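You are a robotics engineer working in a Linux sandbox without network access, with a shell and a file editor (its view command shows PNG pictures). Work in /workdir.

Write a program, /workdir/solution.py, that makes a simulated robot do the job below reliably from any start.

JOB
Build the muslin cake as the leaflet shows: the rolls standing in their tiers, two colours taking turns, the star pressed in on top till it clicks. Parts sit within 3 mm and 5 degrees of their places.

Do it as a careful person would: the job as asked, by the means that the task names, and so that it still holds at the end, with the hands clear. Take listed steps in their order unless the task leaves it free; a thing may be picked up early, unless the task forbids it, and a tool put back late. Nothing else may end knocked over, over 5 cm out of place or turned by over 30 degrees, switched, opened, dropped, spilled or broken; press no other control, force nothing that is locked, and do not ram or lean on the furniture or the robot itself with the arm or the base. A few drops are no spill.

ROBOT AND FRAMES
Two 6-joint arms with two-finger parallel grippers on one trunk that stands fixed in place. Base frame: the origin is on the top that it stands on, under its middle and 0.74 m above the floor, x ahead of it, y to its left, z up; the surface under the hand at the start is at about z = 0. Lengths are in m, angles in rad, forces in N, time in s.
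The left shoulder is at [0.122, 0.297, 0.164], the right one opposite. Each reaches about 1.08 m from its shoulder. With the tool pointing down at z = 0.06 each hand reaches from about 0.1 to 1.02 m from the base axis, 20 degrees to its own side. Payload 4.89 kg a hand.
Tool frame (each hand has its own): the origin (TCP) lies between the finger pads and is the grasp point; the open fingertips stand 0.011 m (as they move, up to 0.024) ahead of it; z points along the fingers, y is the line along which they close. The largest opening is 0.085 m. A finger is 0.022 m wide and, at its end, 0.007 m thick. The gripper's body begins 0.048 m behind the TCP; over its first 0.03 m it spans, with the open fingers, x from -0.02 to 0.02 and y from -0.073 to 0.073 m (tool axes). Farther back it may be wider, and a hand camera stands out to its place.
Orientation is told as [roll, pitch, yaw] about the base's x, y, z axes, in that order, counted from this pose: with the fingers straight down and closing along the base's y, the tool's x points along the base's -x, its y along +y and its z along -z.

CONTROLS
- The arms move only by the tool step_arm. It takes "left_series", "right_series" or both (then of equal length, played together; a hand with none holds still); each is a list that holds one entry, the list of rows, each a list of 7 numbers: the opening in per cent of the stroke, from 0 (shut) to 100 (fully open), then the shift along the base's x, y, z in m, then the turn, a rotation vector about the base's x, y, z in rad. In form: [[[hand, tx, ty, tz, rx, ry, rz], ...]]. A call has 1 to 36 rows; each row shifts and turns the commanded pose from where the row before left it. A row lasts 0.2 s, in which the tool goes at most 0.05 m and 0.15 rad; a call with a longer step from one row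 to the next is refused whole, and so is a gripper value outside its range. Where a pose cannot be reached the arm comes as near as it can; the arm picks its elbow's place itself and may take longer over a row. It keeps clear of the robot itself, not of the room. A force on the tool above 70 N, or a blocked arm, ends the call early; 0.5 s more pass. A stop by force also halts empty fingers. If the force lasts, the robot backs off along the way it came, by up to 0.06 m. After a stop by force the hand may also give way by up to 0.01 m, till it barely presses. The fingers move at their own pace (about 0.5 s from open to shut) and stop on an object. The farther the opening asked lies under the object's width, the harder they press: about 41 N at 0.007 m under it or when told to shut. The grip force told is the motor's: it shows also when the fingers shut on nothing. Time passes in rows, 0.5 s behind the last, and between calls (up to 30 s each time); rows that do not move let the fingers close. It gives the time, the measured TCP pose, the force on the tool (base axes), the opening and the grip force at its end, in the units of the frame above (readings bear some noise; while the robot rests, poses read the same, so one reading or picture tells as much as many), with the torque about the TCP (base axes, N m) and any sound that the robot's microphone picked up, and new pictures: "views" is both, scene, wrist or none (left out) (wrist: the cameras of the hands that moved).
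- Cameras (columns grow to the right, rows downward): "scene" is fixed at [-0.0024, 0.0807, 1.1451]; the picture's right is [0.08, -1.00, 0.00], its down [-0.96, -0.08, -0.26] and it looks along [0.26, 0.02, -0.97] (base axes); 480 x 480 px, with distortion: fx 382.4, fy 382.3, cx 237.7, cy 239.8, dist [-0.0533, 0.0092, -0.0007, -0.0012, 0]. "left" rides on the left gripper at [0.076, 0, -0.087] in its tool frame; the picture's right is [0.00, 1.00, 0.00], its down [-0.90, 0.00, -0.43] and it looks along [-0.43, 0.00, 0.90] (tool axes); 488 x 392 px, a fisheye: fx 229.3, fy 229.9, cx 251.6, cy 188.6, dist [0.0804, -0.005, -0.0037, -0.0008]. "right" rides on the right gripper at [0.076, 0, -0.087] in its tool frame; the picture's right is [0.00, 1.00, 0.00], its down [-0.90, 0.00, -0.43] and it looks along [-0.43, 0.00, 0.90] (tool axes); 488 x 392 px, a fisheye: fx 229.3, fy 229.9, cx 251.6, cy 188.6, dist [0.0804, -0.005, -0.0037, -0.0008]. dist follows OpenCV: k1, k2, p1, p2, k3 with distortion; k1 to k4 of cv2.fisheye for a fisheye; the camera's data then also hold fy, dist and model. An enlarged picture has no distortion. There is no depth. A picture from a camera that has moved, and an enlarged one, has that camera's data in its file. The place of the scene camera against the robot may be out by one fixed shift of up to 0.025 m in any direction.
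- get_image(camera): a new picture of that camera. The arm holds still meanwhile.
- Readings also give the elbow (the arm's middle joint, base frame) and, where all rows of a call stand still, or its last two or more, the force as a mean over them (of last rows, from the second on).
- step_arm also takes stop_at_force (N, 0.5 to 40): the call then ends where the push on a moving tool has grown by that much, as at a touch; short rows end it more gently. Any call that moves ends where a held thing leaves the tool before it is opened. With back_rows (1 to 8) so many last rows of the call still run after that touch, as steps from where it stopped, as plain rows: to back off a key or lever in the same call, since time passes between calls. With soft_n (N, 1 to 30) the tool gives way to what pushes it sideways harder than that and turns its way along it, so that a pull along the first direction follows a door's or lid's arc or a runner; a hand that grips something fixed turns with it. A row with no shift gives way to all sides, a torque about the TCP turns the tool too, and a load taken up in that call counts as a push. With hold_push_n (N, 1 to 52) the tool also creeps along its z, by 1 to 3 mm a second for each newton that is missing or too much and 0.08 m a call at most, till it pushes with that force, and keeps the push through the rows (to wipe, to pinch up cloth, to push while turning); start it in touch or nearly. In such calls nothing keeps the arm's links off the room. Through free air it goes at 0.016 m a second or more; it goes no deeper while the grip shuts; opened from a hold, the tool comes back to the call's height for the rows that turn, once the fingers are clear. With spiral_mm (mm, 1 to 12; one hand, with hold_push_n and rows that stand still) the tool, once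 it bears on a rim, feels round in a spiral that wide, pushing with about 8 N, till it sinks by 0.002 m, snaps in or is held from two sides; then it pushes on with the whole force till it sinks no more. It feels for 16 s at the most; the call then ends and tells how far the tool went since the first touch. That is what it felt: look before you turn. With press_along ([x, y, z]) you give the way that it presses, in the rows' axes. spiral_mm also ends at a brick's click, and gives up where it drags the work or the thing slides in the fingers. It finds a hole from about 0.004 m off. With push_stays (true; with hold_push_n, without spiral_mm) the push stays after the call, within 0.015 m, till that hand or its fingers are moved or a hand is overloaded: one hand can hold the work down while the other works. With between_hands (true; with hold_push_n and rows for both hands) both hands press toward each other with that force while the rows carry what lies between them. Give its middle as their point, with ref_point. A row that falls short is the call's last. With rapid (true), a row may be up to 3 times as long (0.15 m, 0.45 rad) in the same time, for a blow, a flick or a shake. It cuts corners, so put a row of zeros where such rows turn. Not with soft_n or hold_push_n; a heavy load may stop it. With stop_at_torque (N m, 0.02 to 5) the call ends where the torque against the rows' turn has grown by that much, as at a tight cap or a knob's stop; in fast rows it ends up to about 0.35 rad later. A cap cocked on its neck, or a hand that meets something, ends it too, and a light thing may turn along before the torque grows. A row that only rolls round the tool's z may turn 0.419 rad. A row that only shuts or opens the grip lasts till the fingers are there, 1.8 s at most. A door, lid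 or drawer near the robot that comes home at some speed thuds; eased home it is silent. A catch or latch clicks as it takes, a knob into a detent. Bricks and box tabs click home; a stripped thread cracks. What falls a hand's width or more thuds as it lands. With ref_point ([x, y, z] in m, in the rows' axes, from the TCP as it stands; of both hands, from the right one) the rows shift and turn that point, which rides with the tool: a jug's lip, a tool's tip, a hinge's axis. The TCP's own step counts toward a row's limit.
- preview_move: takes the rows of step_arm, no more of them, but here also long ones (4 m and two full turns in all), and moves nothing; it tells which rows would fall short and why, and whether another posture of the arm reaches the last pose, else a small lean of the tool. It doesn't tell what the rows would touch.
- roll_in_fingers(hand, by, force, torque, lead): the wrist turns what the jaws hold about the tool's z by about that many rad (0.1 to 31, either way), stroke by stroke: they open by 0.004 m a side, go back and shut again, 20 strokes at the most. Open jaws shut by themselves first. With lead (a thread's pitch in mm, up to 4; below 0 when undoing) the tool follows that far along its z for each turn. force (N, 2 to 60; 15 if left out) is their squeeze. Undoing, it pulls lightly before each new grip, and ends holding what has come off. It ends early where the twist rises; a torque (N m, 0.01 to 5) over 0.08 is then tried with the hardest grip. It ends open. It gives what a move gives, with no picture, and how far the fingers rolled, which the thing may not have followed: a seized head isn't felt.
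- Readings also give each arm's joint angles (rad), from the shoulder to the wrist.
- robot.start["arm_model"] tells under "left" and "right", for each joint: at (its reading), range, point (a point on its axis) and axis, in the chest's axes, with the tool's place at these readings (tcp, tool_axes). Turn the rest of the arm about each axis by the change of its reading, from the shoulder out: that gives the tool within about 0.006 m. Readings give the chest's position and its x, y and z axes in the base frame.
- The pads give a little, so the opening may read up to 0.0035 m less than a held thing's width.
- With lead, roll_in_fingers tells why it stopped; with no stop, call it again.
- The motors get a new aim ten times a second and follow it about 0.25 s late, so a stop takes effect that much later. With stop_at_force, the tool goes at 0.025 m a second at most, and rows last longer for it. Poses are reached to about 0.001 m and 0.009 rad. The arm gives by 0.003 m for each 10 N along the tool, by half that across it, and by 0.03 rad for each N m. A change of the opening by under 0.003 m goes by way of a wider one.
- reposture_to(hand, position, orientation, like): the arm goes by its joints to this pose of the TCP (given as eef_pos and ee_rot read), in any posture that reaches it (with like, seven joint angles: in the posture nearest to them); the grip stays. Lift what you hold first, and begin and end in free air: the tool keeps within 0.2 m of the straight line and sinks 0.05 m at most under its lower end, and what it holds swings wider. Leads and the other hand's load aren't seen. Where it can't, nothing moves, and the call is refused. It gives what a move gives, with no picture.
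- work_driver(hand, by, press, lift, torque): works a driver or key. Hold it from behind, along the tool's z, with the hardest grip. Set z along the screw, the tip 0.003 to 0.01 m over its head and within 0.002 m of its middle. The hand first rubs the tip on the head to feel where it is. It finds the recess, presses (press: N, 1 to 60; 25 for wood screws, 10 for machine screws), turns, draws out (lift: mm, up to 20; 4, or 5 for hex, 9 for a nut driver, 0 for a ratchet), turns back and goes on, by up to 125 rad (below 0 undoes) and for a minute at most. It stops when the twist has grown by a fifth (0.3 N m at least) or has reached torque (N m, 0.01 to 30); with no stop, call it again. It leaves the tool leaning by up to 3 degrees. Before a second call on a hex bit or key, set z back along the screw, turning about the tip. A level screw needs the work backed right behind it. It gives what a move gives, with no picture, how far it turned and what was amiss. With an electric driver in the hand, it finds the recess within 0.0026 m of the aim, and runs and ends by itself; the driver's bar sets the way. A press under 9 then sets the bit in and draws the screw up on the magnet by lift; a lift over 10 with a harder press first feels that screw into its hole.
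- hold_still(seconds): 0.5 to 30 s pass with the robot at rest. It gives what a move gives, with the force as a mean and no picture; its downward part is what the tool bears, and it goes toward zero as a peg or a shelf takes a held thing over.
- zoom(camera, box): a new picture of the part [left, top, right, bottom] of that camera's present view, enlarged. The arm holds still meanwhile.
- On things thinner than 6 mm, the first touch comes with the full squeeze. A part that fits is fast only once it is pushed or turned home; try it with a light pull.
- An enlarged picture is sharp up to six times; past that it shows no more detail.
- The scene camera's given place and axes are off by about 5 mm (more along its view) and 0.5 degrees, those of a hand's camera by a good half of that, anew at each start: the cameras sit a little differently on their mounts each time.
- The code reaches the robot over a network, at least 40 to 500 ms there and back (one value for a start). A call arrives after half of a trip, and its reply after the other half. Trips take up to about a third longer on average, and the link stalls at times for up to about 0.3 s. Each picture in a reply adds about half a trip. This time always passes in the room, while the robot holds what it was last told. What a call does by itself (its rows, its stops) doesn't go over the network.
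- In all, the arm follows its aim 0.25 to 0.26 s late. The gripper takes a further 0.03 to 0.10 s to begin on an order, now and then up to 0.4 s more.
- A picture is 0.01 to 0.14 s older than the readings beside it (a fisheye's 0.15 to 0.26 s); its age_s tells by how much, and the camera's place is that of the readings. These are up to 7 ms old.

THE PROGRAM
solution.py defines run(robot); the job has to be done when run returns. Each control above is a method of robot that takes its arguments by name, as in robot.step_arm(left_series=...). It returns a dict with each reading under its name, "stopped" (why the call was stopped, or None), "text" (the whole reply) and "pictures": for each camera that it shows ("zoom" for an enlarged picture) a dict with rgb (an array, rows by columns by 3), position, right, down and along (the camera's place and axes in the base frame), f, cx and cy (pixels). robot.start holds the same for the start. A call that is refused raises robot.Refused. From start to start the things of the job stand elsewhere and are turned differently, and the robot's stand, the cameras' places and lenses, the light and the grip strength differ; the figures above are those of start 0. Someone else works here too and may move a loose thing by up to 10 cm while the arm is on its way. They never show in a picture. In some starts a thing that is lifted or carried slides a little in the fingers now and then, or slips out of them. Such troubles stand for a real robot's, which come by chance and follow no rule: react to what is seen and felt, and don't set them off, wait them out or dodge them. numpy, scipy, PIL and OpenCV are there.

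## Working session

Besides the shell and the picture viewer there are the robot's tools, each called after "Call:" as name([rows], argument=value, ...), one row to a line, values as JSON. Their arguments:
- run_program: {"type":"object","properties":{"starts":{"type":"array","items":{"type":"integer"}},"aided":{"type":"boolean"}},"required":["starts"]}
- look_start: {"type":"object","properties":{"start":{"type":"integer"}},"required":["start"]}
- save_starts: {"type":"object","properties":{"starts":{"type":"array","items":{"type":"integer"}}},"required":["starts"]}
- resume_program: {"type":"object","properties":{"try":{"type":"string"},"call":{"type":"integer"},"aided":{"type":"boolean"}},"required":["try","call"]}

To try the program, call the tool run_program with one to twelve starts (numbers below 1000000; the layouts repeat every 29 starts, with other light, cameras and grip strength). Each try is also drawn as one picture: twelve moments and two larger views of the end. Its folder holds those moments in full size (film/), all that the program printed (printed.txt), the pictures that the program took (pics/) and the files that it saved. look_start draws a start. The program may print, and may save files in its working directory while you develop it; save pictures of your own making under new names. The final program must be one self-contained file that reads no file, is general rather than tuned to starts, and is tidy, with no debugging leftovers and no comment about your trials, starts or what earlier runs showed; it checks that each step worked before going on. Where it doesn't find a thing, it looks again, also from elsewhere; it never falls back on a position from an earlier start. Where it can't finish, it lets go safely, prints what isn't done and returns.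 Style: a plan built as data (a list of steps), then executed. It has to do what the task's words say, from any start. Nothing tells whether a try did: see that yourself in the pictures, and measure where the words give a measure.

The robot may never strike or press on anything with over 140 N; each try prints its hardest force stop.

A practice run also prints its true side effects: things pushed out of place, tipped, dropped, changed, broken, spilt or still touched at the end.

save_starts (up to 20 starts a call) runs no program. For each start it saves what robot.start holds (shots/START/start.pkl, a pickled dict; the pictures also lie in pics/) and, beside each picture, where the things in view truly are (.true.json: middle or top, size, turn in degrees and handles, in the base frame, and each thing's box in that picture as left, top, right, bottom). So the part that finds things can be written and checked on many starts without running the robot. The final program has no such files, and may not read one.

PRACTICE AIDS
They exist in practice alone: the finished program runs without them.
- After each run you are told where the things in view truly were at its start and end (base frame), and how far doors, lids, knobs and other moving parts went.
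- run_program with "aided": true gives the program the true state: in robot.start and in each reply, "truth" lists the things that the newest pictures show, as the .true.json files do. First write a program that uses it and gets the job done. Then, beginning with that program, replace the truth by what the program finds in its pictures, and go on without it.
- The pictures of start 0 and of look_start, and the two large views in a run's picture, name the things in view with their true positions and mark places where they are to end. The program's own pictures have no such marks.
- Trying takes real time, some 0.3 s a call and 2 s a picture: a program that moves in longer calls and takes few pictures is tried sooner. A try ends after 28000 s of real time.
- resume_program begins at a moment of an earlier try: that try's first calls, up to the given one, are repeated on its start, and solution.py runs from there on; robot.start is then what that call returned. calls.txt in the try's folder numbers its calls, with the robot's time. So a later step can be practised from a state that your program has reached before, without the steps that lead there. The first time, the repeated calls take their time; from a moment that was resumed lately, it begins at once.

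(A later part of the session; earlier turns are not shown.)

```bash
cd /workdir; cat src/10_body.py src/15_parts.py src/20_view.py
```

```text
"""Builds the muslin cake of the leaflet with two arms and their hand cameras."""
import itertools
from collections import Counter, namedtuple
from contextlib import suppress
from dataclasses import dataclass, replace
from functools import cache, cached_property

import cv2
import numpy as np
from scipy.ndimage import map_coordinates
from scipy.optimize import least_squares, minimize
from scipy.spatial.transform import Rotation
from scipy.stats.qmc import Halton

# ----------------------------------------------------------------- geometry

UP = np.array([0.0, 0.0, 1.0])
FINGERS_DOWN = np.diag([-1.0, 1.0, -1.0])


class Setback(Exception):
    """Something did not go as meant; a new look at the place is due before the next try."""

    def __init__(self, reason, place=None):
        super().__init__(reason)
        self.place = place


def wrap(angle):
    return (angle + np.pi) % (2 * np.pi) - np.pi


def heading(angle):
    return np.array([np.cos(angle), np.sin(angle), 0.0])


def bearing(vector):
    return np.arctan2(vector[1], vector[0])


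def apart(a, b):
    """Distance in the plane of the table."""
    return np.hypot(a[0] - b[0], a[1] - b[1])


def turn(rotvec):
    return cv2.Rodrigues(np.asarray(rotvec, float))[0]


def turn_between(old, new):
    return Rotation.from_matrix(new @ old.T).as_rotvec()


def across(axis):
    """Two directions square to an axis and to each other."""
    first = np.cross([0.0, 1.0, 0.0] if abs(axis[2]) > 0.7 else UP, axis)
    first /= np.linalg.norm(first)
    return first, np.cross(axis, first)


def circle(centre, radius, axis=UP, count=90):
    angle = np.linspace(0, 2 * np.pi, count, endpoint=False)[:, None]
    u, v = across(axis)
    return centre + radius * (np.cos(angle) * u + np.sin(angle) * v)


def search_pattern(step):
    """Shifts that cover the plane round a point, the smallest first."""
    shifts = [step * (a * heading(0) + b * heading(np.pi / 3)) for a in range(-3, 4) for b in range(-3, 4)]
    return sorted(shifts, key=np.linalg.norm)[:31]


class Pose(namedtuple("Pose", "p yaw lean", defaults=(0.0,))):
    """Tool pose: fingers down, leaned about the closing line, then turned about the vertical."""

    @property
    def axes(self):
        c, s, cl, sl = np.cos(self.yaw), np.sin(self.yaw), np.cos(self.lean), np.sin(self.lean)
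        return np.array([[-c * cl, -s, -c * sl], [-s * cl, c, -s * sl], [sl, 0.0, -cl]])

    def shifted(self, by):
        return self._replace(p=self.p + by)

    def backed(self, by):
        return self.shifted(-by * self.axes[:, 2])

    def at_height(self, z):
        return self._replace(p=np.array([self.p[0], self.p[1], z]))


def pose_with(local, world, yaw, lean=0.0):
    """The pose that brings a point of the tool frame to a point of the room."""
    return Pose(np.asarray(world) - Pose(0, yaw, lean).axes @ local, yaw, lean)


# ---------------------------------------------------------------- the robot

STROKE = 0.0853
CAMERA = np.array([0.076, 0.0, -0.087])
CAMERA_DIP = 0.445
UPPER_ARM, FOREARM, SIDESTEP, WRIST, HAND = 0.425, 0.392, 0.134, 0.1, 0.242
UNDER_SHOULDER = 0.077
# The robot does not bring a TCP nearer than this to the axis of either arm's foot.
FOOT_GUARD = 0.122
WIDE_BERTH, NARROW_BERTH, LINK_BERTH = 0.022, 0.0015, 0.023


def fingertip(opening):
    """How far the fingertips stand ahead of the TCP."""
    return np.sqrt(0.0572 ** 2 - (opening / 2 - 0.005) ** 2) - 0.033


def balls(a, b, radius, count):
    """A rod as a row of balls (x, y, z, radius)."""
    a, b = np.asarray(a, float), np.asarray(b, float)
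    return np.c_[a + np.linspace(0, 1, count)[:, None] * (b - a), np.full(count, radius)]


@cache
def hand_balls(opening):
    """Gripper and camera in the tool frame."""
    half, tip = opening / 2, fingertip(opening)
    rods = [balls([0, 0, -0.088], [0, 0, -0.14], 0.04, 3),
            balls([0.04, 0, -0.11], [0.082, 0, -0.1], 0.024, 3)]
    for s in (-1, 1):
        for x in (-0.0075, 0.0, 0.0075):
            rods.append(balls([x, s * (half + 0.0035), tip - 0.0035],
                              [x, s * (half + 0.0035), tip - 0.034], 0.004, 4))
        for x in (-0.004, 0.004):
            rods.append(balls([x, s * (half + 0.0075), tip - 0.013],
                              [x, s * (half + 0.0075), tip - 0.034], 0.007, 3))
        rods.append(balls([0, s * (half + 0.014), tip - 0.05],
                          [0, s * (0.045 + half / 3), -0.068], 0.016, 3))
    return np.vstack(rods)


def carried(local, pose):
    return np.c_[pose.p + local[:, :3] @ pose.axes.T, local[:, 3]]


def ball_gap(a, b):
    distance = np.linalg.norm(a[:, None, :3] - b[None, :, :3], axis=2)
    return (distance - a[:, None, 3] - b[None, :, 3]).min()


def pillar_gap(a, pillars):
    """Least gap between balls and upright cylinders (x, y, radius, top)."""
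    out = np.hypot(a[:, None, 0] - pillars[:, 0], a[:, None, 1] - pillars[:, 1]) - pillars[:, 2]
    over = a[:, None, 2] - pillars[:, 3]
    return (np.hypot(np.maximum(out, 0), np.maximum(over, 0)) - a[:, None, 3]).min()


MAST = np.vstack([balls([0, 0, 0.01], [0, 0, 0.1], 0.052, 4),
                  balls([0.045, 0, 0.11], [-0.11, 0, 0.11], 0.036, 6),
                  balls([-0.01, 0, 0.14], [-0.28, 0, 1.0], 0.03, 24)])


class Kinematics:
    """One arm in its working posture: elbow up, hand beyond the wrist."""

    def __init__(self, start, name):
        self.side = 1.0 if name == "right" else -1.0
        self.base = np.add(start["chest position"], start["arm_model"][name]["point"][0])
        self.limits = np.array(start["arm_model"][name]["range"])
        self.column = balls(self.base * [1, 1, 0.1], self.base, 0.066, 4)

    def facing(self, p):
        """Bearing of the arm's plane when the wrist is over p."""
        offset = np.arcsin(SIDESTEP / max(apart(p, self.base), SIDESTEP))
        return bearing(p - self.base) - self.side * offset

    def facing_in(self, pose):
        return wrap(self.facing(pose.p - HAND * pose.axes[:, 2]))

    def shoulder(self, facing):
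        """The shoulder's housing, which stands out sideways low over the table."""
        aside = self.side * heading(facing + np.pi / 2)
        return balls(self.base + 0.07 * aside, self.base + 0.15 * aside, 0.064, 3)

    def swivel(self, start, pillars):
        """How far the arm can turn either way from a bearing before its shoulder comes near these pillars."""
        pillars, ends = np.reshape(pillars, (-1, 4)), [-np.pi, np.pi]
        pillars = pillars[np.hypot(*(pillars[:, :2] - self.base[:2]).T) - pillars[:, 2] < 0.214 + LINK_BERTH]
        for end, step in enumerate((-0.03, 0.03)) if len(pillars) else ():
            facing, least = start, min(LINK_BERTH, pillar_gap(self.shoulder(start), pillars) - 0.0005)
            while abs(facing) < np.pi and pillar_gap(self.shoulder(facing + step), pillars) > least:
                facing += step
            ends[end] = facing + step / 3
        return ends

    def ahead(self, facing, reach, z):
        """The point that lies so far out along the arm's plane."""
        aside = self.side * SIDESTEP * heading(facing + np.pi / 2)
        return self.base * [1, 1, 0] + reach * heading(facing) + aside + z * UP

    def links(self, pose):
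        """Balls round the arm (near links, far links), or None where it cannot take the pose."""
        across, _, along = pose.axes.T
        last = pose.p - HAND * along
        if apart(last, self.base) < SIDESTEP + 0.03:
            return None
        facing = wrap(self.facing(last))
        out, aside = heading(facing), self.side * heading(facing + np.pi / 2)
        pitch = np.arctan2(-along @ out, -along[2])
        forward = np.cos(pitch) * out - np.sin(pitch) * UP
        wrist = last - WRIST * forward - 0.127 * aside
        r, h = (wrist - self.base) @ out, wrist[2] - self.base[2]
        bend = (r * r + h * h - UPPER_ARM ** 2 - FOREARM ** 2) / (2 * UPPER_ARM * FOREARM)
        if not -0.955 < bend < 0.96 or abs(along @ aside) > 0.9:
            return None
        bend = np.arccos(bend)
        lift = np.arctan2(r, h) - np.arctan2(FOREARM * np.sin(bend), UPPER_ARM + FOREARM * np.cos(bend))
        roll = np.arctan2(self.side * across @ np.cross(along, forward), -across @ forward)
        joints = np.array([self.side * facing, lift, bend, lift + bend - pitch, -roll])
        low, high = self.limits[[0, 1, 3, 4, 6]].T
        if (joints < low + 0.08).any() or (joints > high - 0.08).any():
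            return None
        elbow = self.base + UPPER_ARM * (np.sin(lift) * out + np.cos(lift) * UP)
        near = np.vstack([self.shoulder(facing), balls(self.base + 0.138 * aside, elbow + 0.138 * aside, 0.056, 9)[1:]])
        far = np.vstack([balls(wrist - 0.02 * aside, wrist + 0.127 * aside, 0.044, 4),
                         balls(last - 0.12 * forward, last, 0.044, 4),
                         balls(last - 0.02 * along, last + 0.1 * along, 0.044, 4),
                         balls(elbow + 0.15 * aside, elbow, 0.062, 4),
                         balls(elbow, wrist, 0.046, 9)[1:-1]])
        return near, far


# ---------------------------------------------------------------- the parts

Roll = namedtuple("Roll", "name radius height grip_depth")
Tray = namedtuple("Tray", "name radius height floor rim_in rim_out rim_top post post_top grip_depth")
Star = namedtuple("Star", "name radius height middle notch thickness span peg rest droop grip_depth point_depth")

MUSLIN = Roll("muslin", 0.022, 0.075, 0.024)
CLOTH = Roll("face cloth", 0.0165, 0.058, 0.022)
SOCK = Roll("sock", 0.0135, 0.044, 0.017)
BOARD = Tray("board", 0.096, 0.118, 0.024, 0.0685, 0.0715, 0.056, 0.0225, 0.1005, 0.024)
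WIDE = Tray("wide tier", 0.0555, 0.0805, 0.0042, 0.052, 0.055, 0.03, 0.017, 0.0635, 0.024)
NARROW = Tray("narrow tier", 0.0425, 0.05, 0.004, 0.0388, 0.0418, 0.0247, 0.01, 0.05, 0.024)
STAR = Star("star", 0.0253, 0.079, 0.0536, 0.0135, 0.01, 0.048, 0.013, 0.0066, 0.065, 0.038, 0.0284)
# Radius, lower and upper end of the star's peg, collar and stalk.
STEM = [(0.005, 0.0, 0.013), (0.009, 0.013, 0.017), (0.0038, 0.017, 0.04)]

KIT = [(BOARD, "wood", 1), (WIDE, "wood", 1), (NARROW, "wood", 1), (STAR, "gold", 1),
       (MUSLIN, "blue", 3), (MUSLIN, "white", 3), (CLOTH, "yellow", 3), (CLOTH, "green", 3),
       (SOCK, "pink", 5)]


@dataclass(eq=False)
class Thing:
    """A part in the room: the middle of its foot, the way its axis points and, of the star, the way its plate runs."""
    shape: tuple
    colour: str
    foot: np.ndarray
    axis: np.ndarray
    score: float = 0.0
    side: tuple = (1.0, 0.0, 0.0)
    sure: bool = False

    def __str__(self):
        return f"{self.colour} {self.shape.name}" if isinstance(self.shape, Roll) else self.shape.name

    def along(self, height):
        return self.foot + height * self.axis

    @property
    def middle(self):
        return self.along(STAR.middle if self.shape is STAR else self.shape.height / 2)

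    @property
    def top(self):
        return self.along(self.shape.height)

    @property
    def upright(self):
        return self.axis[2] > 0.99

    @property
    def tall(self):
        return self.top[2] > UNDER_SHOULDER

    @property
    def kind(self):
        return self.shape, self.colour

    def moved(self, by):
        return replace(self, foot=self.foot + by)

    def laid(self, angle):
        """The part lying on the table with its top towards this bearing. The star's collar props its foot up."""
        rest, droop = (STAR.rest, STAR.droop) if self.shape is STAR else (self.shape.radius, 0.0)
        laid = replace(self, axis=heading(angle) * np.cos(droop) - UP * np.sin(droop), side=heading(angle + np.pi / 2))
        return laid.moved(self.middle * [1, 1, 0] + rest * UP - laid.middle)

    def propped(self, angle, tilt):
        """The tray standing on the edge of its floor, tilted towards this bearing."""
        axis = heading(angle) * np.sin(tilt) + UP * np.cos(tilt)
        foot = self.along(self.shape.rim_top) - self.shape.rim_top * axis
        return replace(self, foot=foot * [1, 1, 0] + self.shape.radius * np.sin(tilt) * UP, axis=axis)

    def stood(self):
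        """The part standing on the table where it is."""
        return replace(self, foot=self.middle * [1, 1, 0], axis=UP)

    def overlaps(self, other):
        """Whether it cannot be here if the other is there. A tray may have fallen on a roll."""
        may_rest = isinstance(self.shape, Tray) and isinstance(other.shape, Roll)
        return apart(self.middle, other.middle) < 0.8 * (self.shape.radius + other.shape.radius) and not may_rest

    def drums(self):
        """The cylinders (radius, top) that it is made of, from its foot up."""
        shape = self.shape
        if isinstance(shape, Tray):
            return [(shape.radius, shape.floor), (shape.rim_out, shape.rim_top),
                    (shape.post, shape.post_top), (0.005, shape.height)]
        return [(shape.radius, shape.height)]

    def balls(self):
        """Its surface, roughly."""
        centres = np.vstack([circle(self.along(height), radius - 0.009, self.axis, 10)
                             for radius, top in self.drums()[:3] for height in (0.009, top - 0.009)])
        return np.c_[centres, np.full(len(centres), 0.01)]

    def seen_from(self, p, axes):
        """The same part in the frame that has this origin and these axes."""
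        return replace(self, foot=(self.foot - p) @ axes, axis=self.axis @ axes, side=self.side @ axes)

    def held_in(self, p, axes):
        """The part, told in the frame that has this origin and these axes, as it stands in the room."""
        return replace(self, foot=p + axes @ self.foot, axis=axes @ self.axis, side=axes @ self.side)

    def pillars(self):
        """Upright cylinders (x, y, radius, top) that contain it."""
        shape = self.shape
        if self.upright:
            return [[*self.middle[:2], radius, self.foot[2] + top] for radius, top in self.drums()]
        points = [self.along(share * shape.height) for share in (0.2, 0.5, 0.8)]
        return [[x, y, shape.radius + 0.002, z + shape.radius] for x, y, z in points]


# ----------------------------------------------------------------- pictures

# Hue angle, strength and spread of each colour in the plane of log colour ratios.
HUES = {"blue": (-2.21, 0.58, 0.35), "green": (2.64, 0.41, 0.4), "pink": (0.15, 0.45, 0.45),
        "yellow": (1.42, 1.0, 0.2), "gold": (1.34, 1.0, 0.2), "wood": (1.14, 0.5, 0.2)}


def blur(image, sigma):
    return cv2.GaussianBlur(image, (0, 0), sigma)


class View:
    """A picture with its camera. mount corrects the camera's place, tint its colour cast;
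    the robot's balls and the parts given may hide what lies behind them."""

    def __init__(self, picture, mount=np.zeros(6), tint=np.ones(3), robot=(), parts=()):
        self.picture, self.tint, self.robot, self.parts = picture, tint, robot, parts
        self.rgb = picture["rgb"]
        given = np.column_stack([picture["right"], picture["down"], picture["along"]])
        self.centre = picture["position"] + given @ mount[:3]
        self.axes = given @ turn(mount[3:])
        self.focal = np.array([picture["f"], picture.get("fy", picture["f"])])
        self.middle = np.array([picture["cx"], picture["cy"]])
        self.fisheye = picture.get("model") == "fisheye"

    def pixels(self, points):
        q = (np.asarray(points) - self.centre) @ self.axes
        if not self.fisheye:
            return self.middle + self.focal * q[..., :2] / np.maximum(q[..., 2:], 1e-3)
        r = np.hypot(q[..., 0], q[..., 1])[..., None] + 1e-9
        angle = np.minimum(np.arctan2(r, q[..., 2:]), 1.5)
        angle = angle * np.polyval([*self.picture["dist"][::-1], 1], angle * angle)
        return self.middle + self.focal * q[..., :2] * angle / r

    def sample(self, image, points):
        """The image's values where these points show; beyond its edge the edge goes on."""
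        uv = self.pixels(points)
        return map_coordinates(image, [uv[..., 1], uv[..., 0]], order=1, mode="nearest")

    def metres_per_pixel(self, point):
        return np.linalg.norm(point - self.centre) / self.focal[0]

    @cached_property
    def depth(self):
        """How far each pixel sees before something hides the rest."""
        height, width = self.rgb.shape[:2]
        depth = np.full((height, width), 9.0, np.float32)
        if self.fisheye:
            v, u = np.mgrid[:height, :width]
            depth[np.hypot(u - self.middle[0], v - self.middle[1]) > 1.06 * self.focal[0]] = 0
        lumps = []
        for *centre, radius in self.robot:
            ray = centre - self.centre
            distance = np.linalg.norm(ray)
            if ray @ self.axes[:, 2] > 0.2 * distance and distance > 1.3 * radius:
                radius = radius / np.sqrt(1 - (radius / distance) ** 2) + 0.002
                lumps.append((distance, circle(centre, radius, ray / distance, 14)))
        for part in self.parts:
            for radius, top in part.drums():
                outline = np.vstack([circle(part.along(height), radius, part.axis, 24) for height in (0, top)])
                lumps.append((np.linalg.norm(part.along(top) - self.centre) + 0.015, outline))
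        for distance, outline in sorted(lumps, key=lambda lump: -lump[0]):
            cv2.fillConvexPoly(depth, cv2.convexHull(self.pixels(outline).round().astype(np.int32)), distance)
        return depth

    def sees(self, points):
        uv = self.pixels(points)
        depth = map_coordinates(self.depth, [uv[..., 1], uv[..., 0]], order=0)
        return depth > np.linalg.norm(points - self.centre, axis=-1)

    @cached_property
    def light(self):
        return np.log(self.rgb.astype(np.float32).mean(2) + 8)

    @cached_property
    def warmth(self):
        return (self.rgb / self.tint).astype(np.float32) @ np.float32([1.0, 0.3, -1.0]) / 128

    @cached_property
    def chroma(self):
        """Hue angle and strength of each pixel."""
        r, g, b = np.moveaxis(np.log((self.rgb + 8.0) / self.tint).astype(np.float32), 2, 0)
        return np.arctan2((r + g) / 2 - b, r - g), np.hypot((r + g) / 2 - b, r - g)

    def likeness(self, colour):
        """How much each pixel shows this colour, from 0 to 1."""
        angle, strength = self.chroma
        if colour in HUES:
            hue, full, spread = HUES[colour]
            return np.clip(2.5 * strength / full - 0.7, 0, 1) * np.exp(-(wrap(angle - hue) / spread) ** 4)
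        if colour == "white":
            plain = np.clip(2.5 - cv2.dilate(blur(strength, 1), np.ones((2, 2))) / 0.1, 0, 1)
            pale = np.clip((cv2.erode(self.light, np.ones((3, 3))) - 4.2) / 0.3, 0, 1)
            texture = blur(abs(blur(self.light, 0.6) - blur(self.light, 1.5)), 1.5)
            grain = np.percentile(texture, 25)
            wound = pale * np.clip((texture - 1.5 * grain) / (2 * grain + 0.008), 0, 1)
            ground = np.log(cv2.medianBlur(self.rgb.mean(2).astype(np.uint8), 61) + 8.0)
            bright = np.clip((cv2.dilate(self.light, np.ones((2, 2))) - ground) / 0.12, 0, 1)
            return plain * np.minimum(0.85 * wound + 0.55 * bright, 1)
        if colour == "rim":
            ridge = cv2.morphologyEx(self.light, cv2.MORPH_TOPHAT, np.ones((5, 5)))
            return np.clip(2 - strength / 0.25, 0, 1) * np.clip(ridge / 0.12, 0, 1)
        if colour == "print":
            return np.clip(blur(self.light, 1.2) - blur(self.light, 4), -0.1, 0.1) * 10
        return np.maximum(np.clip(strength / 0.15 - 1, 0, 1), np.clip(4.6 - self.light, 0, 0.3) / 0.3)

    def colour_at(self, points):
        """Which of the rolls' colours these points show."""
        r, g, b = (np.log((np.median(self.sample(self.rgb[..., c], points)) + 8.0) / self.tint[c]) for c in range(3))
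        shade = complex(r - g, (r + g) / 2 - b)
        shades = {name: HUES[name][1] * np.exp(1j * HUES[name][0]) for name in ("blue", "green", "pink", "yellow")}
        shades["white"] = 0
        return min(shades, key=lambda name: abs(shades[name] - shade))
```

```bash
cd /workdir && cat src/30_scan.py src/40_fit.py
```

```text
# ------------------------------------------------ finding things on the table

CELL = 0.0025
LEAFLET_WIDTH, LEAFLET_LENGTH, LEAFLET_SLOPE = 0.42, 0.3, np.radians(60)


def table_tint(views):
    """The colour cast of one camera, taken from the grey table."""
    x, y = np.mgrid[0.0:0.55:0.01, -0.7:0.9:0.01]
    points = np.stack([x, y, 0 * x], -1).reshape(-1, 3)
    shades = np.vstack([np.column_stack([view.sample(view.rgb[..., c], points[view.sees(points)]) + 8.0
                                         for c in range(3)]) for view in views])
    return np.median(shades / shades.mean(1, keepdims=True), axis=0)


class Scan:
    """Several pictures laid over each other on level planes above a part of the table."""

    def __init__(self, views, low, high):
        self.views = views
        cells = 4 * np.ceil(np.subtract(high, low)[:2] / (4 * CELL)).astype(int)
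        self.x, self.y = np.reshape(low[:2], (2, 1, 1)) + CELL * np.indices(cells)
        self.colour, self.images, self.planes = None, [], {}

    def unfold(self, colour, grid):
        """Each view's likeness over a flat grid of points, with the weight that it deserves."""
        coarse = cv2.resize(grid, None, fx=0.25, fy=0.25, interpolation=cv2.INTER_AREA)
        if colour != self.colour:
            self.colour, self.images = colour, [view.likeness(colour).astype(np.float32) for view in self.views]
        for view, image in zip(self.views, self.images):
            uv, distance = (cv2.resize(values.astype(np.float32), grid.shape[1::-1])
                            for values in (view.pixels(coarse), np.linalg.norm(coarse - view.centre, axis=-1)))
            nearness = np.minimum(0.4 / distance, 1)
            weight = (cv2.remap(view.depth, uv, None, cv2.INTER_NEAREST) > distance) * nearness ** 2 * nearness
            yield cv2.remap(image, uv, None, cv2.INTER_LINEAR), weight

    def level(self, z):
        return np.stack([self.x, self.y, np.full_like(self.x, z)], -1)

    def plane(self, colour, z, slack=1):
        """How well the views agree that this colour lies at this height."""
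        if (colour, z) not in self.planes:
            total, weights = 0.0, 0.08
            for image, weight in self.unfold(colour, self.level(z)):
                total = total + weight * cv2.dilate(image, np.ones((slack, slack)))
                weights = weights + weight
            self.planes[colour, z] = (total / weights) ** 2
        return self.planes[colour, z]

    def covers(self, point):
        """Whether the views could have shown a part at this point."""
        inside = (self.x.min() + 0.025 < point[0] < self.x.max() - 0.025
                  and self.y.min() + 0.025 < point[1] < self.y.max() - 0.025)
        return inside and sum(view.sees(point[None])[0] for view in self.views) >= 2

    @staticmethod
    def match(plane, outside, band=0.008, around=1.0):
        """Mean within a shape less the mean in a band round it; outside(x, y) is the distance from its edge."""
        distance = outside(*np.mgrid[-34:35, -34:35] * CELL)
        inner, outer = distance < 0, (distance > 0.003) & (distance < 0.003 + band)
        return cv2.filter2D(plane, -1, inner / inner.sum() - around * outer / outer.sum())

    def disc(self, colour, z, radius, around=1.0):
        return self.match(self.plane(colour, z), lambda x, y: np.hypot(x, y) - radius, around=around)

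    def bar(self, colour, z, length, width):
        """The best match of a bar at any bearing, and that bearing."""
        angles = np.linspace(0, np.pi, 18, endpoint=False)
        scores = np.array([self.match(self.plane(colour, z), lambda x, y, a=a: np.maximum(
            abs(x * np.cos(a) + y * np.sin(a)) - length / 2,
            abs(y * np.cos(a) - x * np.sin(a)) - width / 2)) for a in angles])
        return scores.max(0), angles[scores.argmax(0)]

    def peaks(self, score, least):
        best = (score >= cv2.dilate(score, np.ones((9, 9)))) & (score > least)
        return [((i, j), np.array([self.x[i, j], self.y[i, j], 0.0])) for i, j in np.argwhere(best)]

    def rolls(self, shape, colour):
        score = self.disc(colour, shape.height, shape.radius - 0.002)
        found = [Thing(shape, colour, p, UP, score[at]) for at, p in self.peaks(score, 0.2)]
        score, angle = self.bar(colour, 1.4 * shape.radius, shape.height - 0.003, 1.6 * shape.radius)
        return found + [Thing(shape, colour, p, UP, score[at] - 0.08).laid(angle[at])
                        for at, p in self.peaks(score, 0.25)]

    def trays(self, shape, colour):
        rim = self.match(self.plane("rim", shape.rim_top, slack=2),
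                         lambda x, y: abs(np.hypot(x, y) - shape.rim_in - 0.0015) - 0.002, 0.005)
        post = self.disc(colour, shape.post_top - 0.006, shape.post, around=0.0)
        score = 1.6 * np.sqrt(np.maximum(rim, 0) * np.maximum(post, 0))
        return [Thing(shape, colour, p, UP, score[at]) for at, p in self.peaks(score, 0.25)]

    def stars(self, shape, colour):
        score, angle = self.bar(colour, shape.middle + 0.006, 1.7 * shape.radius, 1.2 * shape.thickness)
        found = [Thing(shape, colour, p, UP, score[at], heading(angle[at])) for at, p in self.peaks(score, 0.2)]
        score = self.disc(colour, shape.thickness, shape.notch + 0.002)
        return found + [Thing(shape, colour, p, UP, score[at] - 0.08).laid(0.0) for at, p in self.peaks(score, 0.25)]

    def claims(self):
        """Everything that looks like a part, the likeliest first."""
        finders = {Roll: self.rolls, Tray: self.trays, Star: self.stars}
        claims = [thing for shape, colour, _ in KIT for thing in finders[type(shape)](shape, colour)]
        busy = self.plane("clutter", 0.01)
        for claim in claims:
            distance = np.hypot(self.x - claim.middle[0], self.y - claim.middle[1]) - claim.shape.radius
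            claim.score -= 0.7 * max(busy[(distance > 0.01) & (distance < 0.035)].mean() - 0.15, 0)
        return sorted((claim for claim in claims if claim.score > 0.15), key=lambda claim: -claim.score)

    def lump(self, colour):
        """The middle of the body of this colour that all views agree on; or None."""
        points = np.vstack([self.level(z)[self.plane(colour, z) > 0.6] for z in (0.01, 0.02, 0.03)])
        return points.mean(0) if len(points) * CELL ** 2 > 0.0003 else None

    def clutter(self):
        """Low pillars over whatever is not bare table."""
        cells = self.level(0.01)[2::5, 2::5][cv2.blur(self.plane("clutter", 0.01), (5, 5))[2::5, 2::5] > 0.4]
        return np.c_[cells[:, :2], np.tile([0.009, 0.04], (len(cells), 1))]

    def leaflets(self):
        """Where printed sheets lean: the middle of each one's lower edge."""
        up, y = np.mgrid[0.005:0.195:0.004, -1.2:1.198:0.004]
        edges, profiles = np.arange(0.4, 0.72, 0.005), []
        for edge in edges:
            grid = np.stack([edge + up * np.cos(LEAFLET_SLOPE), y, up * np.sin(LEAFLET_SLOPE)], -1)
            image, weight = np.array(list(self.unfold("print", grid))).transpose(1, 0, 2, 3)
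            agreement = (image * weight).sum(0) ** 2 - ((image * weight) ** 2).sum(0)
            profiles.append((agreement / (weight.sum(0) ** 2 - (weight ** 2).sum(0) + 0.05)).mean(0))
        score = cv2.blur(np.array(profiles), (int(0.95 * LEAFLET_WIDTH / 0.004), 1))
        found = []
        while score.max() > 0.06:
            i, j = np.unravel_index(score.argmax(), score.shape)
            found.append(np.array([edges[i], y[0, j], score[i, j]]))
            score[:, abs(y[0] - y[0, j]) < LEAFLET_WIDTH] = 0
        return found


# --------------------------------------------------- measuring in close views

PITCH, GROOVE = 0.0041, 0.0011
GOOD_SPIRAL = 0.5
# The shift and turn of a camera on its mount that weigh as much as one edge point missed by a pixel.
MOUNT_PLAY = np.repeat([0.001, 0.0017], 3)


def find_spiral(view, shape, near, axis=UP, reach=0.01):
    """The middle of a roll's wound end, in the plane through near, and how clearly it shows."""
    step = 0.0005
    size, spare = int((shape.radius - 0.003) / step), int(reach / step)
    u, v = across(axis)
    a, b = np.mgrid[-size - spare:size + spare + 1, -size - spare:size + spare + 1] * step
    grid = near + a[..., None] * u + b[..., None] * v
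    image = view.sample(view.light, grid)
    image = np.clip(image - blur(image, 0.4 * PITCH / step), -0.4, 0.4) * view.sees(grid)
    a, b = np.mgrid[-size:size + 1, -size:size + 1] * step
    r = np.hypot(a, b)
    weight = ((r > 0.002) & (r < size * step)) / np.maximum(r, 0.005)
    weight /= weight.sum()

    def swept(values, kernel):
        return cv2.matchTemplate(values.astype(np.float32), kernel.astype(np.float32), cv2.TM_CCORR)

    phases = [2 * np.pi * r / PITCH + hand * np.arctan2(b, a) for hand in (1, -1)]
    wave = np.max([np.hypot(swept(image, weight * np.cos(phase)), swept(image, weight * np.sin(phase)))
                   for phase in phases], axis=0)
    score = wave / np.sqrt(swept(image ** 2, weight) / 2 + 1e-5)
    i, j = 1 + np.array(np.unravel_index(score[1:-1, 1:-1].argmax(), np.subtract(score.shape, 2)))
    fine = [np.clip((c - a) / (4 * b - 2 * a - 2 * c + 1e-9), -1, 1)
            for a, b, c in (score[i - 1:i + 2, j], score[i, j - 1:j + 2])]
    return near + step * ((i - spare + fine[0]) * u + (j - spare + fine[1]) * v), score[i, j]


def fit_roll(view, roll, reach):
    """The roll whose top shows near that of the one given, with the same axis; or None."""
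    near = roll.along(roll.shape.height - GROOVE)
    found, score = find_spiral(view, roll.shape, near, roll.axis, reach)
    if score < GOOD_SPIRAL or view.colour_at(circle(found, 0.6 * roll.shape.radius, roll.axis)) != roll.colour:
        return None
    return replace(roll, foot=roll.foot + found - near, score=score)


def fit_shifted_roll(view, roll, shifts):
    """The roll that shows where the one given would after sliding along its axis by about one of these shifts."""
    fits = [fit_roll(view, roll.moved(shift * roll.axis), 0.005) for shift in shifts]
    found = max(filter(None, fits), key=lambda fit: fit.score, default=None)
    if found:
        ray = found.top - view.centre
        slant = ray / (ray @ roll.axis) - roll.axis
        shift = (found.top - roll.top) @ roll.axis - (found.top - roll.top) @ slant / (slant @ slant)
        return fit_roll(view, roll.moved(np.sign(shift) * max(abs(shift) - 0.0008, 0) * roll.axis), 0.005)
    return None


def fit_lying_roll(view, roll):
    """A roll that lies near the one given with an end towards the camera; or None."""
    shape, middle, towards = roll.shape, roll.laid(0.0).middle, bearing(view.centre - roll.middle)

    def end_at(angle, near, reach):
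        point, score = find_spiral(view, shape, near, heading(angle), reach)
        ray = point - view.centre
        return score, angle, view.centre + ray * (shape.radius - view.centre[2]) / ray[2]

    def best(tries):
        return max(tries, key=lambda found: found[0])

    score, angle, end = best(end_at(angle, middle + (shape.height / 2 + depth) * heading(angle), 0.03)
                             for angle in towards + np.linspace(-0.8, 0.8, 9) for depth in (-0.018, 0, 0.018))
    for spread in (0.3, 0.1):
        score, angle, end = best([end_at(angle + change, end, 0.003) for change in np.linspace(-spread, spread, 9)])
    if score < GOOD_SPIRAL - 0.1 or view.colour_at(circle(end, 0.6 * shape.radius, heading(angle))) != roll.colour:
        return None
    return replace(roll, foot=end - shape.height * heading(angle), axis=heading(angle), score=score)


def tray_outline(tray):
    """Points on the edges of a tray's rim and post, their outward directions, and which edge each lies on."""
    shape, outward = tray.shape, circle(np.zeros(3), 1.0, tray.axis)
    rings = [(shape.rim_out, shape.rim_top), (shape.rim_in, shape.rim_top), (shape.post, shape.post_top)]
    points = np.vstack([tray.along(height) + radius * outward for radius, height in rings])
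    return points, np.tile(outward, (3, 1)), np.repeat(np.arange(3), len(outward))


def edge_contrast(view, points, outward, edge, width):
    """How strongly each point lies on its edge: the rim is paler, the post warmer than what borders it."""
    def fall(image):
        return view.sample(image, points - width * outward) - view.sample(image, points + width * outward)

    return np.where(edge == 2, fall(view.warmth), np.where(edge == 0, 1, -1) * fall(view.light))


def tray_edges(view, tray, reach):
    """Where the edges show within reach of the tray's outline: the outline's indices and the points."""
    points, outward, edge = tray_outline(tray)
    steps = np.linspace(-reach, reach, 41)[:, None, None]
    contrast = blur(edge_contrast(view, points + steps * outward, outward, edge, 0.0005), 0.7)
    best = contrast.argmax(0)
    good = (contrast.max(0) > 0.04) & (best > 0) & (best < len(steps) - 1) & view.sees(points)
    return np.flatnonzero(good), (points + steps[best, 0] * outward)[good]


def edge_misses(view, tray, indices, pixels):
    """How far, in pixels, the tray's outline passes from the edges found."""
    points, outward, _ = tray_outline(tray)
    here = view.pixels(points[indices])
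    tangent = view.pixels((points + 1e-4 * np.cross(tray.axis, outward))[indices]) - here
    miss = pixels - here
    return (miss[:, 0] * tangent[:, 1] - miss[:, 1] * tangent[:, 0]) / np.linalg.norm(tangent, axis=1)


def fit_tray(view, tray, reach, freedoms=2, post=0.4):
    """The tray that shows near the one given, with that share of its post's edge; or None.
    A third freedom is its height, two more are its tilt."""
    u, v = across(tray.axis)
    points, outward, edge = (values[::2] for values in tray_outline(tray))
    shifts = np.array([a * u + b * v for a, b in itertools.product(np.arange(-reach, reach + 1e-4, 0.0012), repeat=2)])
    moved = points + shifts[:, None]
    contrast = np.clip(edge_contrast(view, moved, outward, edge, 0.0014), -0.2, 0.2) * view.sees(moved)
    tray = replace(tray, foot=tray.foot + shifts[contrast.sum(1).argmax()])

    def changed(by):
        rise, *tilt = np.pad(by, (0, 5 - freedoms))[2:]
        axis = turn(tilt[0] * u + tilt[1] * v) @ tray.axis
        return replace(tray, foot=tray.foot + by[0] * u + by[1] * v + rise * tray.axis, axis=axis)

    scale = view.metres_per_pixel(tray.top)
    for window in (0.003, 0.002, 0.0012):
        indices, found = tray_edges(view, tray, window)
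        if len(indices) < 30:
            return None
        pixels = view.pixels(found)
        fit = least_squares(lambda by: edge_misses(view, changed(by), indices, pixels), np.zeros(freedoms),
                            loss="cauchy", f_scale=0.2 * window / scale, x_scale=1e-3)
        tray = changed(fit.x)
    points, _, edge = tray_outline(tray)
    close = np.bincount(edge[indices[abs(fit.fun) * scale < 0.0008]], minlength=3)
    seen = np.bincount(edge[view.sees(points)], minlength=3)
    score = close.sum() / seen.sum()
    return replace(tray, score=score) if score > 0.45 and close[2] >= post * seen[2] else None


def fit_propped_tray(view, tray):
    """The tray that rests on something with one side near the one given, and about faces the camera; or None."""
    towards = (view.centre - tray.middle) / np.linalg.norm(view.centre - tray.middle)
    guesses = [tray.propped(angle, tilt) for angle in np.arange(18) * np.pi / 9 for tilt in np.arange(0.2, 1.0, 0.15)]
    fits = [fit_tray(view, guess, 0.024, freedoms=5) for guess in guesses if guess.axis @ towards > 0.9]
    fits = [fit_tray(view, fit, 0.003, freedoms=5) for fit in fits if fit]
    return max((fit for fit in fits if fit and fit.score > 0.7 and not fit.upright),
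               key=lambda fit: fit.score, default=None)


def fit_mount(views, tray):
    """How a camera sits on its hand, from views of one tray; and the median miss in pixels."""
    sights = []
    for view in views:
        found = fit_tray(view, tray, 0.018, freedoms=5)
        if found:
            indices, points = tray_edges(view, found, 0.001)
            sights.append((view.picture, indices, view.pixels(points)))
    if len(sights) < 3:
        return np.zeros(6), np.inf

    def misses(values):
        moved = replace(tray, foot=tray.foot + [*values[6:], 0])
        return np.concatenate([edge_misses(View(picture, values[:6]), moved, indices, pixels)
                               for picture, indices, pixels in sights])

    values = np.zeros(8)
    for soften in (np.array, np.arctan):
        values = least_squares(lambda at: np.r_[soften(misses(at)), at[:6] / MOUNT_PLAY], values, x_scale=1e-3).x
    return values[:6], np.median(abs(misses(values)))


def star_masks(view, star):
    """The pixels that the star's plate covers, and those that its stem does."""
    def filled(outlines, arrange):
        mask = np.zeros(view.rgb.shape[:2], np.uint8)
        for outline in outlines:
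            cv2.fillPoly(mask, [arrange((view.pixels(outline) * 16).round().astype(np.int32))], 1, shift=4)
        return mask.astype(bool)

    angle = np.arange(10)[:, None] * np.pi / 5
    corners = star.middle + np.tile([[STAR.radius], [STAR.notch]], (5, 1)) * (
        np.cos(angle) * star.axis + np.sin(angle) * star.side)
    front, back = (corners + side * STAR.thickness / 2 * np.cross(star.axis, star.side) for side in (1, -1))
    plate = filled([front, back] + [[front[i], front[i - 1], back[i - 1], back[i]] for i in range(10)], np.array)
    drums = [np.vstack([circle(star.along(z), radius, star.axis, 12) for z in ends]) for radius, *ends in STEM]
    return plate, filled(drums, cv2.convexHull) & ~plate


def match_star(views, changed, guesses, least):
    """Of the stars that changed makes from a few numbers, the one that the views show; or None."""
    guesses = np.array(list(guesses), float)
    near, golds, gains = changed(0 * guesses[0]), [view.likeness("gold") for view in views], []
    for view, gold in zip(views, golds):
        wood, seen = view.likeness("wood"), view.depth > np.linalg.norm(near.top - view.centre)
        gains.append([(2 * gold - 1) * seen, 2 * (wood - blur(wood, 12)) * seen])

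    def misfit(by):
        return -sum(gain[mask].sum() for view, pair in zip(views, gains)
                    for gain, mask in zip(pair, star_masks(view, changed(by))))

    by = min(guesses, key=misfit)
    for size in (4.0, 2.0, 0.7):
        simplex = by + size * np.eye(len(by) + 1, len(by), -1)
        by = minimize(misfit, by, method="Nelder-Mead", options=dict(initial_simplex=simplex, xatol=0.03, fatol=3)).x
    star, scores = changed(by), []
    for view, gold in zip(views, golds):
        plate, _ = star_masks(view, star)
        border = cv2.dilate(plate.astype(np.uint8), np.ones((19, 19))).astype(bool) & ~plate
        scores.append(gold[plate].mean() - gold[border].mean() if plate.any() else 0.0)
    return replace(star, score=np.mean(scores)) if np.mean(scores) > least else None


def fit_star(views, star):
    """The star that shows near the one given, with the same tilt; or None.
    Two views also tell its height, as it may have landed on something."""
    def changed(by):
        turned = star.held_in(np.zeros(3), turn(by[0] / 25 * UP))
        return turned.moved(star.middle + np.pad(by, (0, 4 - len(by)))[1:] / 1000 - turned.middle)

    turns, shifts = np.arange(-4, 4) * (9.8 if star.upright else 3.9), range(-12, 13, 6)
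    found = match_star(views, changed, itertools.product(turns, shifts, shifts, *[[0, 25]] * (len(views) > 1)), 0.7)
    return found if found and -0.008 < found.foot[2] - star.foot[2] < 0.04 else None


def fit_shifted_star(view, star, axes):
    """The star in a hand with these axes, which may have slid along the fingers or tipped between them; or None."""
    def changed(by):
        turned = star.held_in(np.zeros(3), turn(sum(by[1:]) / 50 * axes[:, 1]))
        return turned.moved(star.middle + by[0] / 1000 * axes[:, 2] - turned.middle)

    slides = range(-12, 19, 3)
    found = match_star([view], changed, itertools.product(slides, range(-15, 16, 3)), 0.55)
    if found and found.axis @ star.axis > np.cos(0.045):
        return match_star([view], changed, zip(slides), 0.55)
    return found


def fit_lying_star(views, star):
    """The star that lies near the one given, its stem pointing whichever way; or None."""
    def stem(angle):
        laid = star.laid(angle)
        points = np.array([laid.along(height) for height in np.linspace(0.003, 0.03, 10)])
        return sum(view.sample(view.likeness("wood"), points).sum() for view in views)

    star = fit_star(views, star.laid(0.0))
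    return star and fit_star(views, star.laid(max(bearing(star.axis) + np.arange(5) * 0.4 * np.pi, key=stem)))
```

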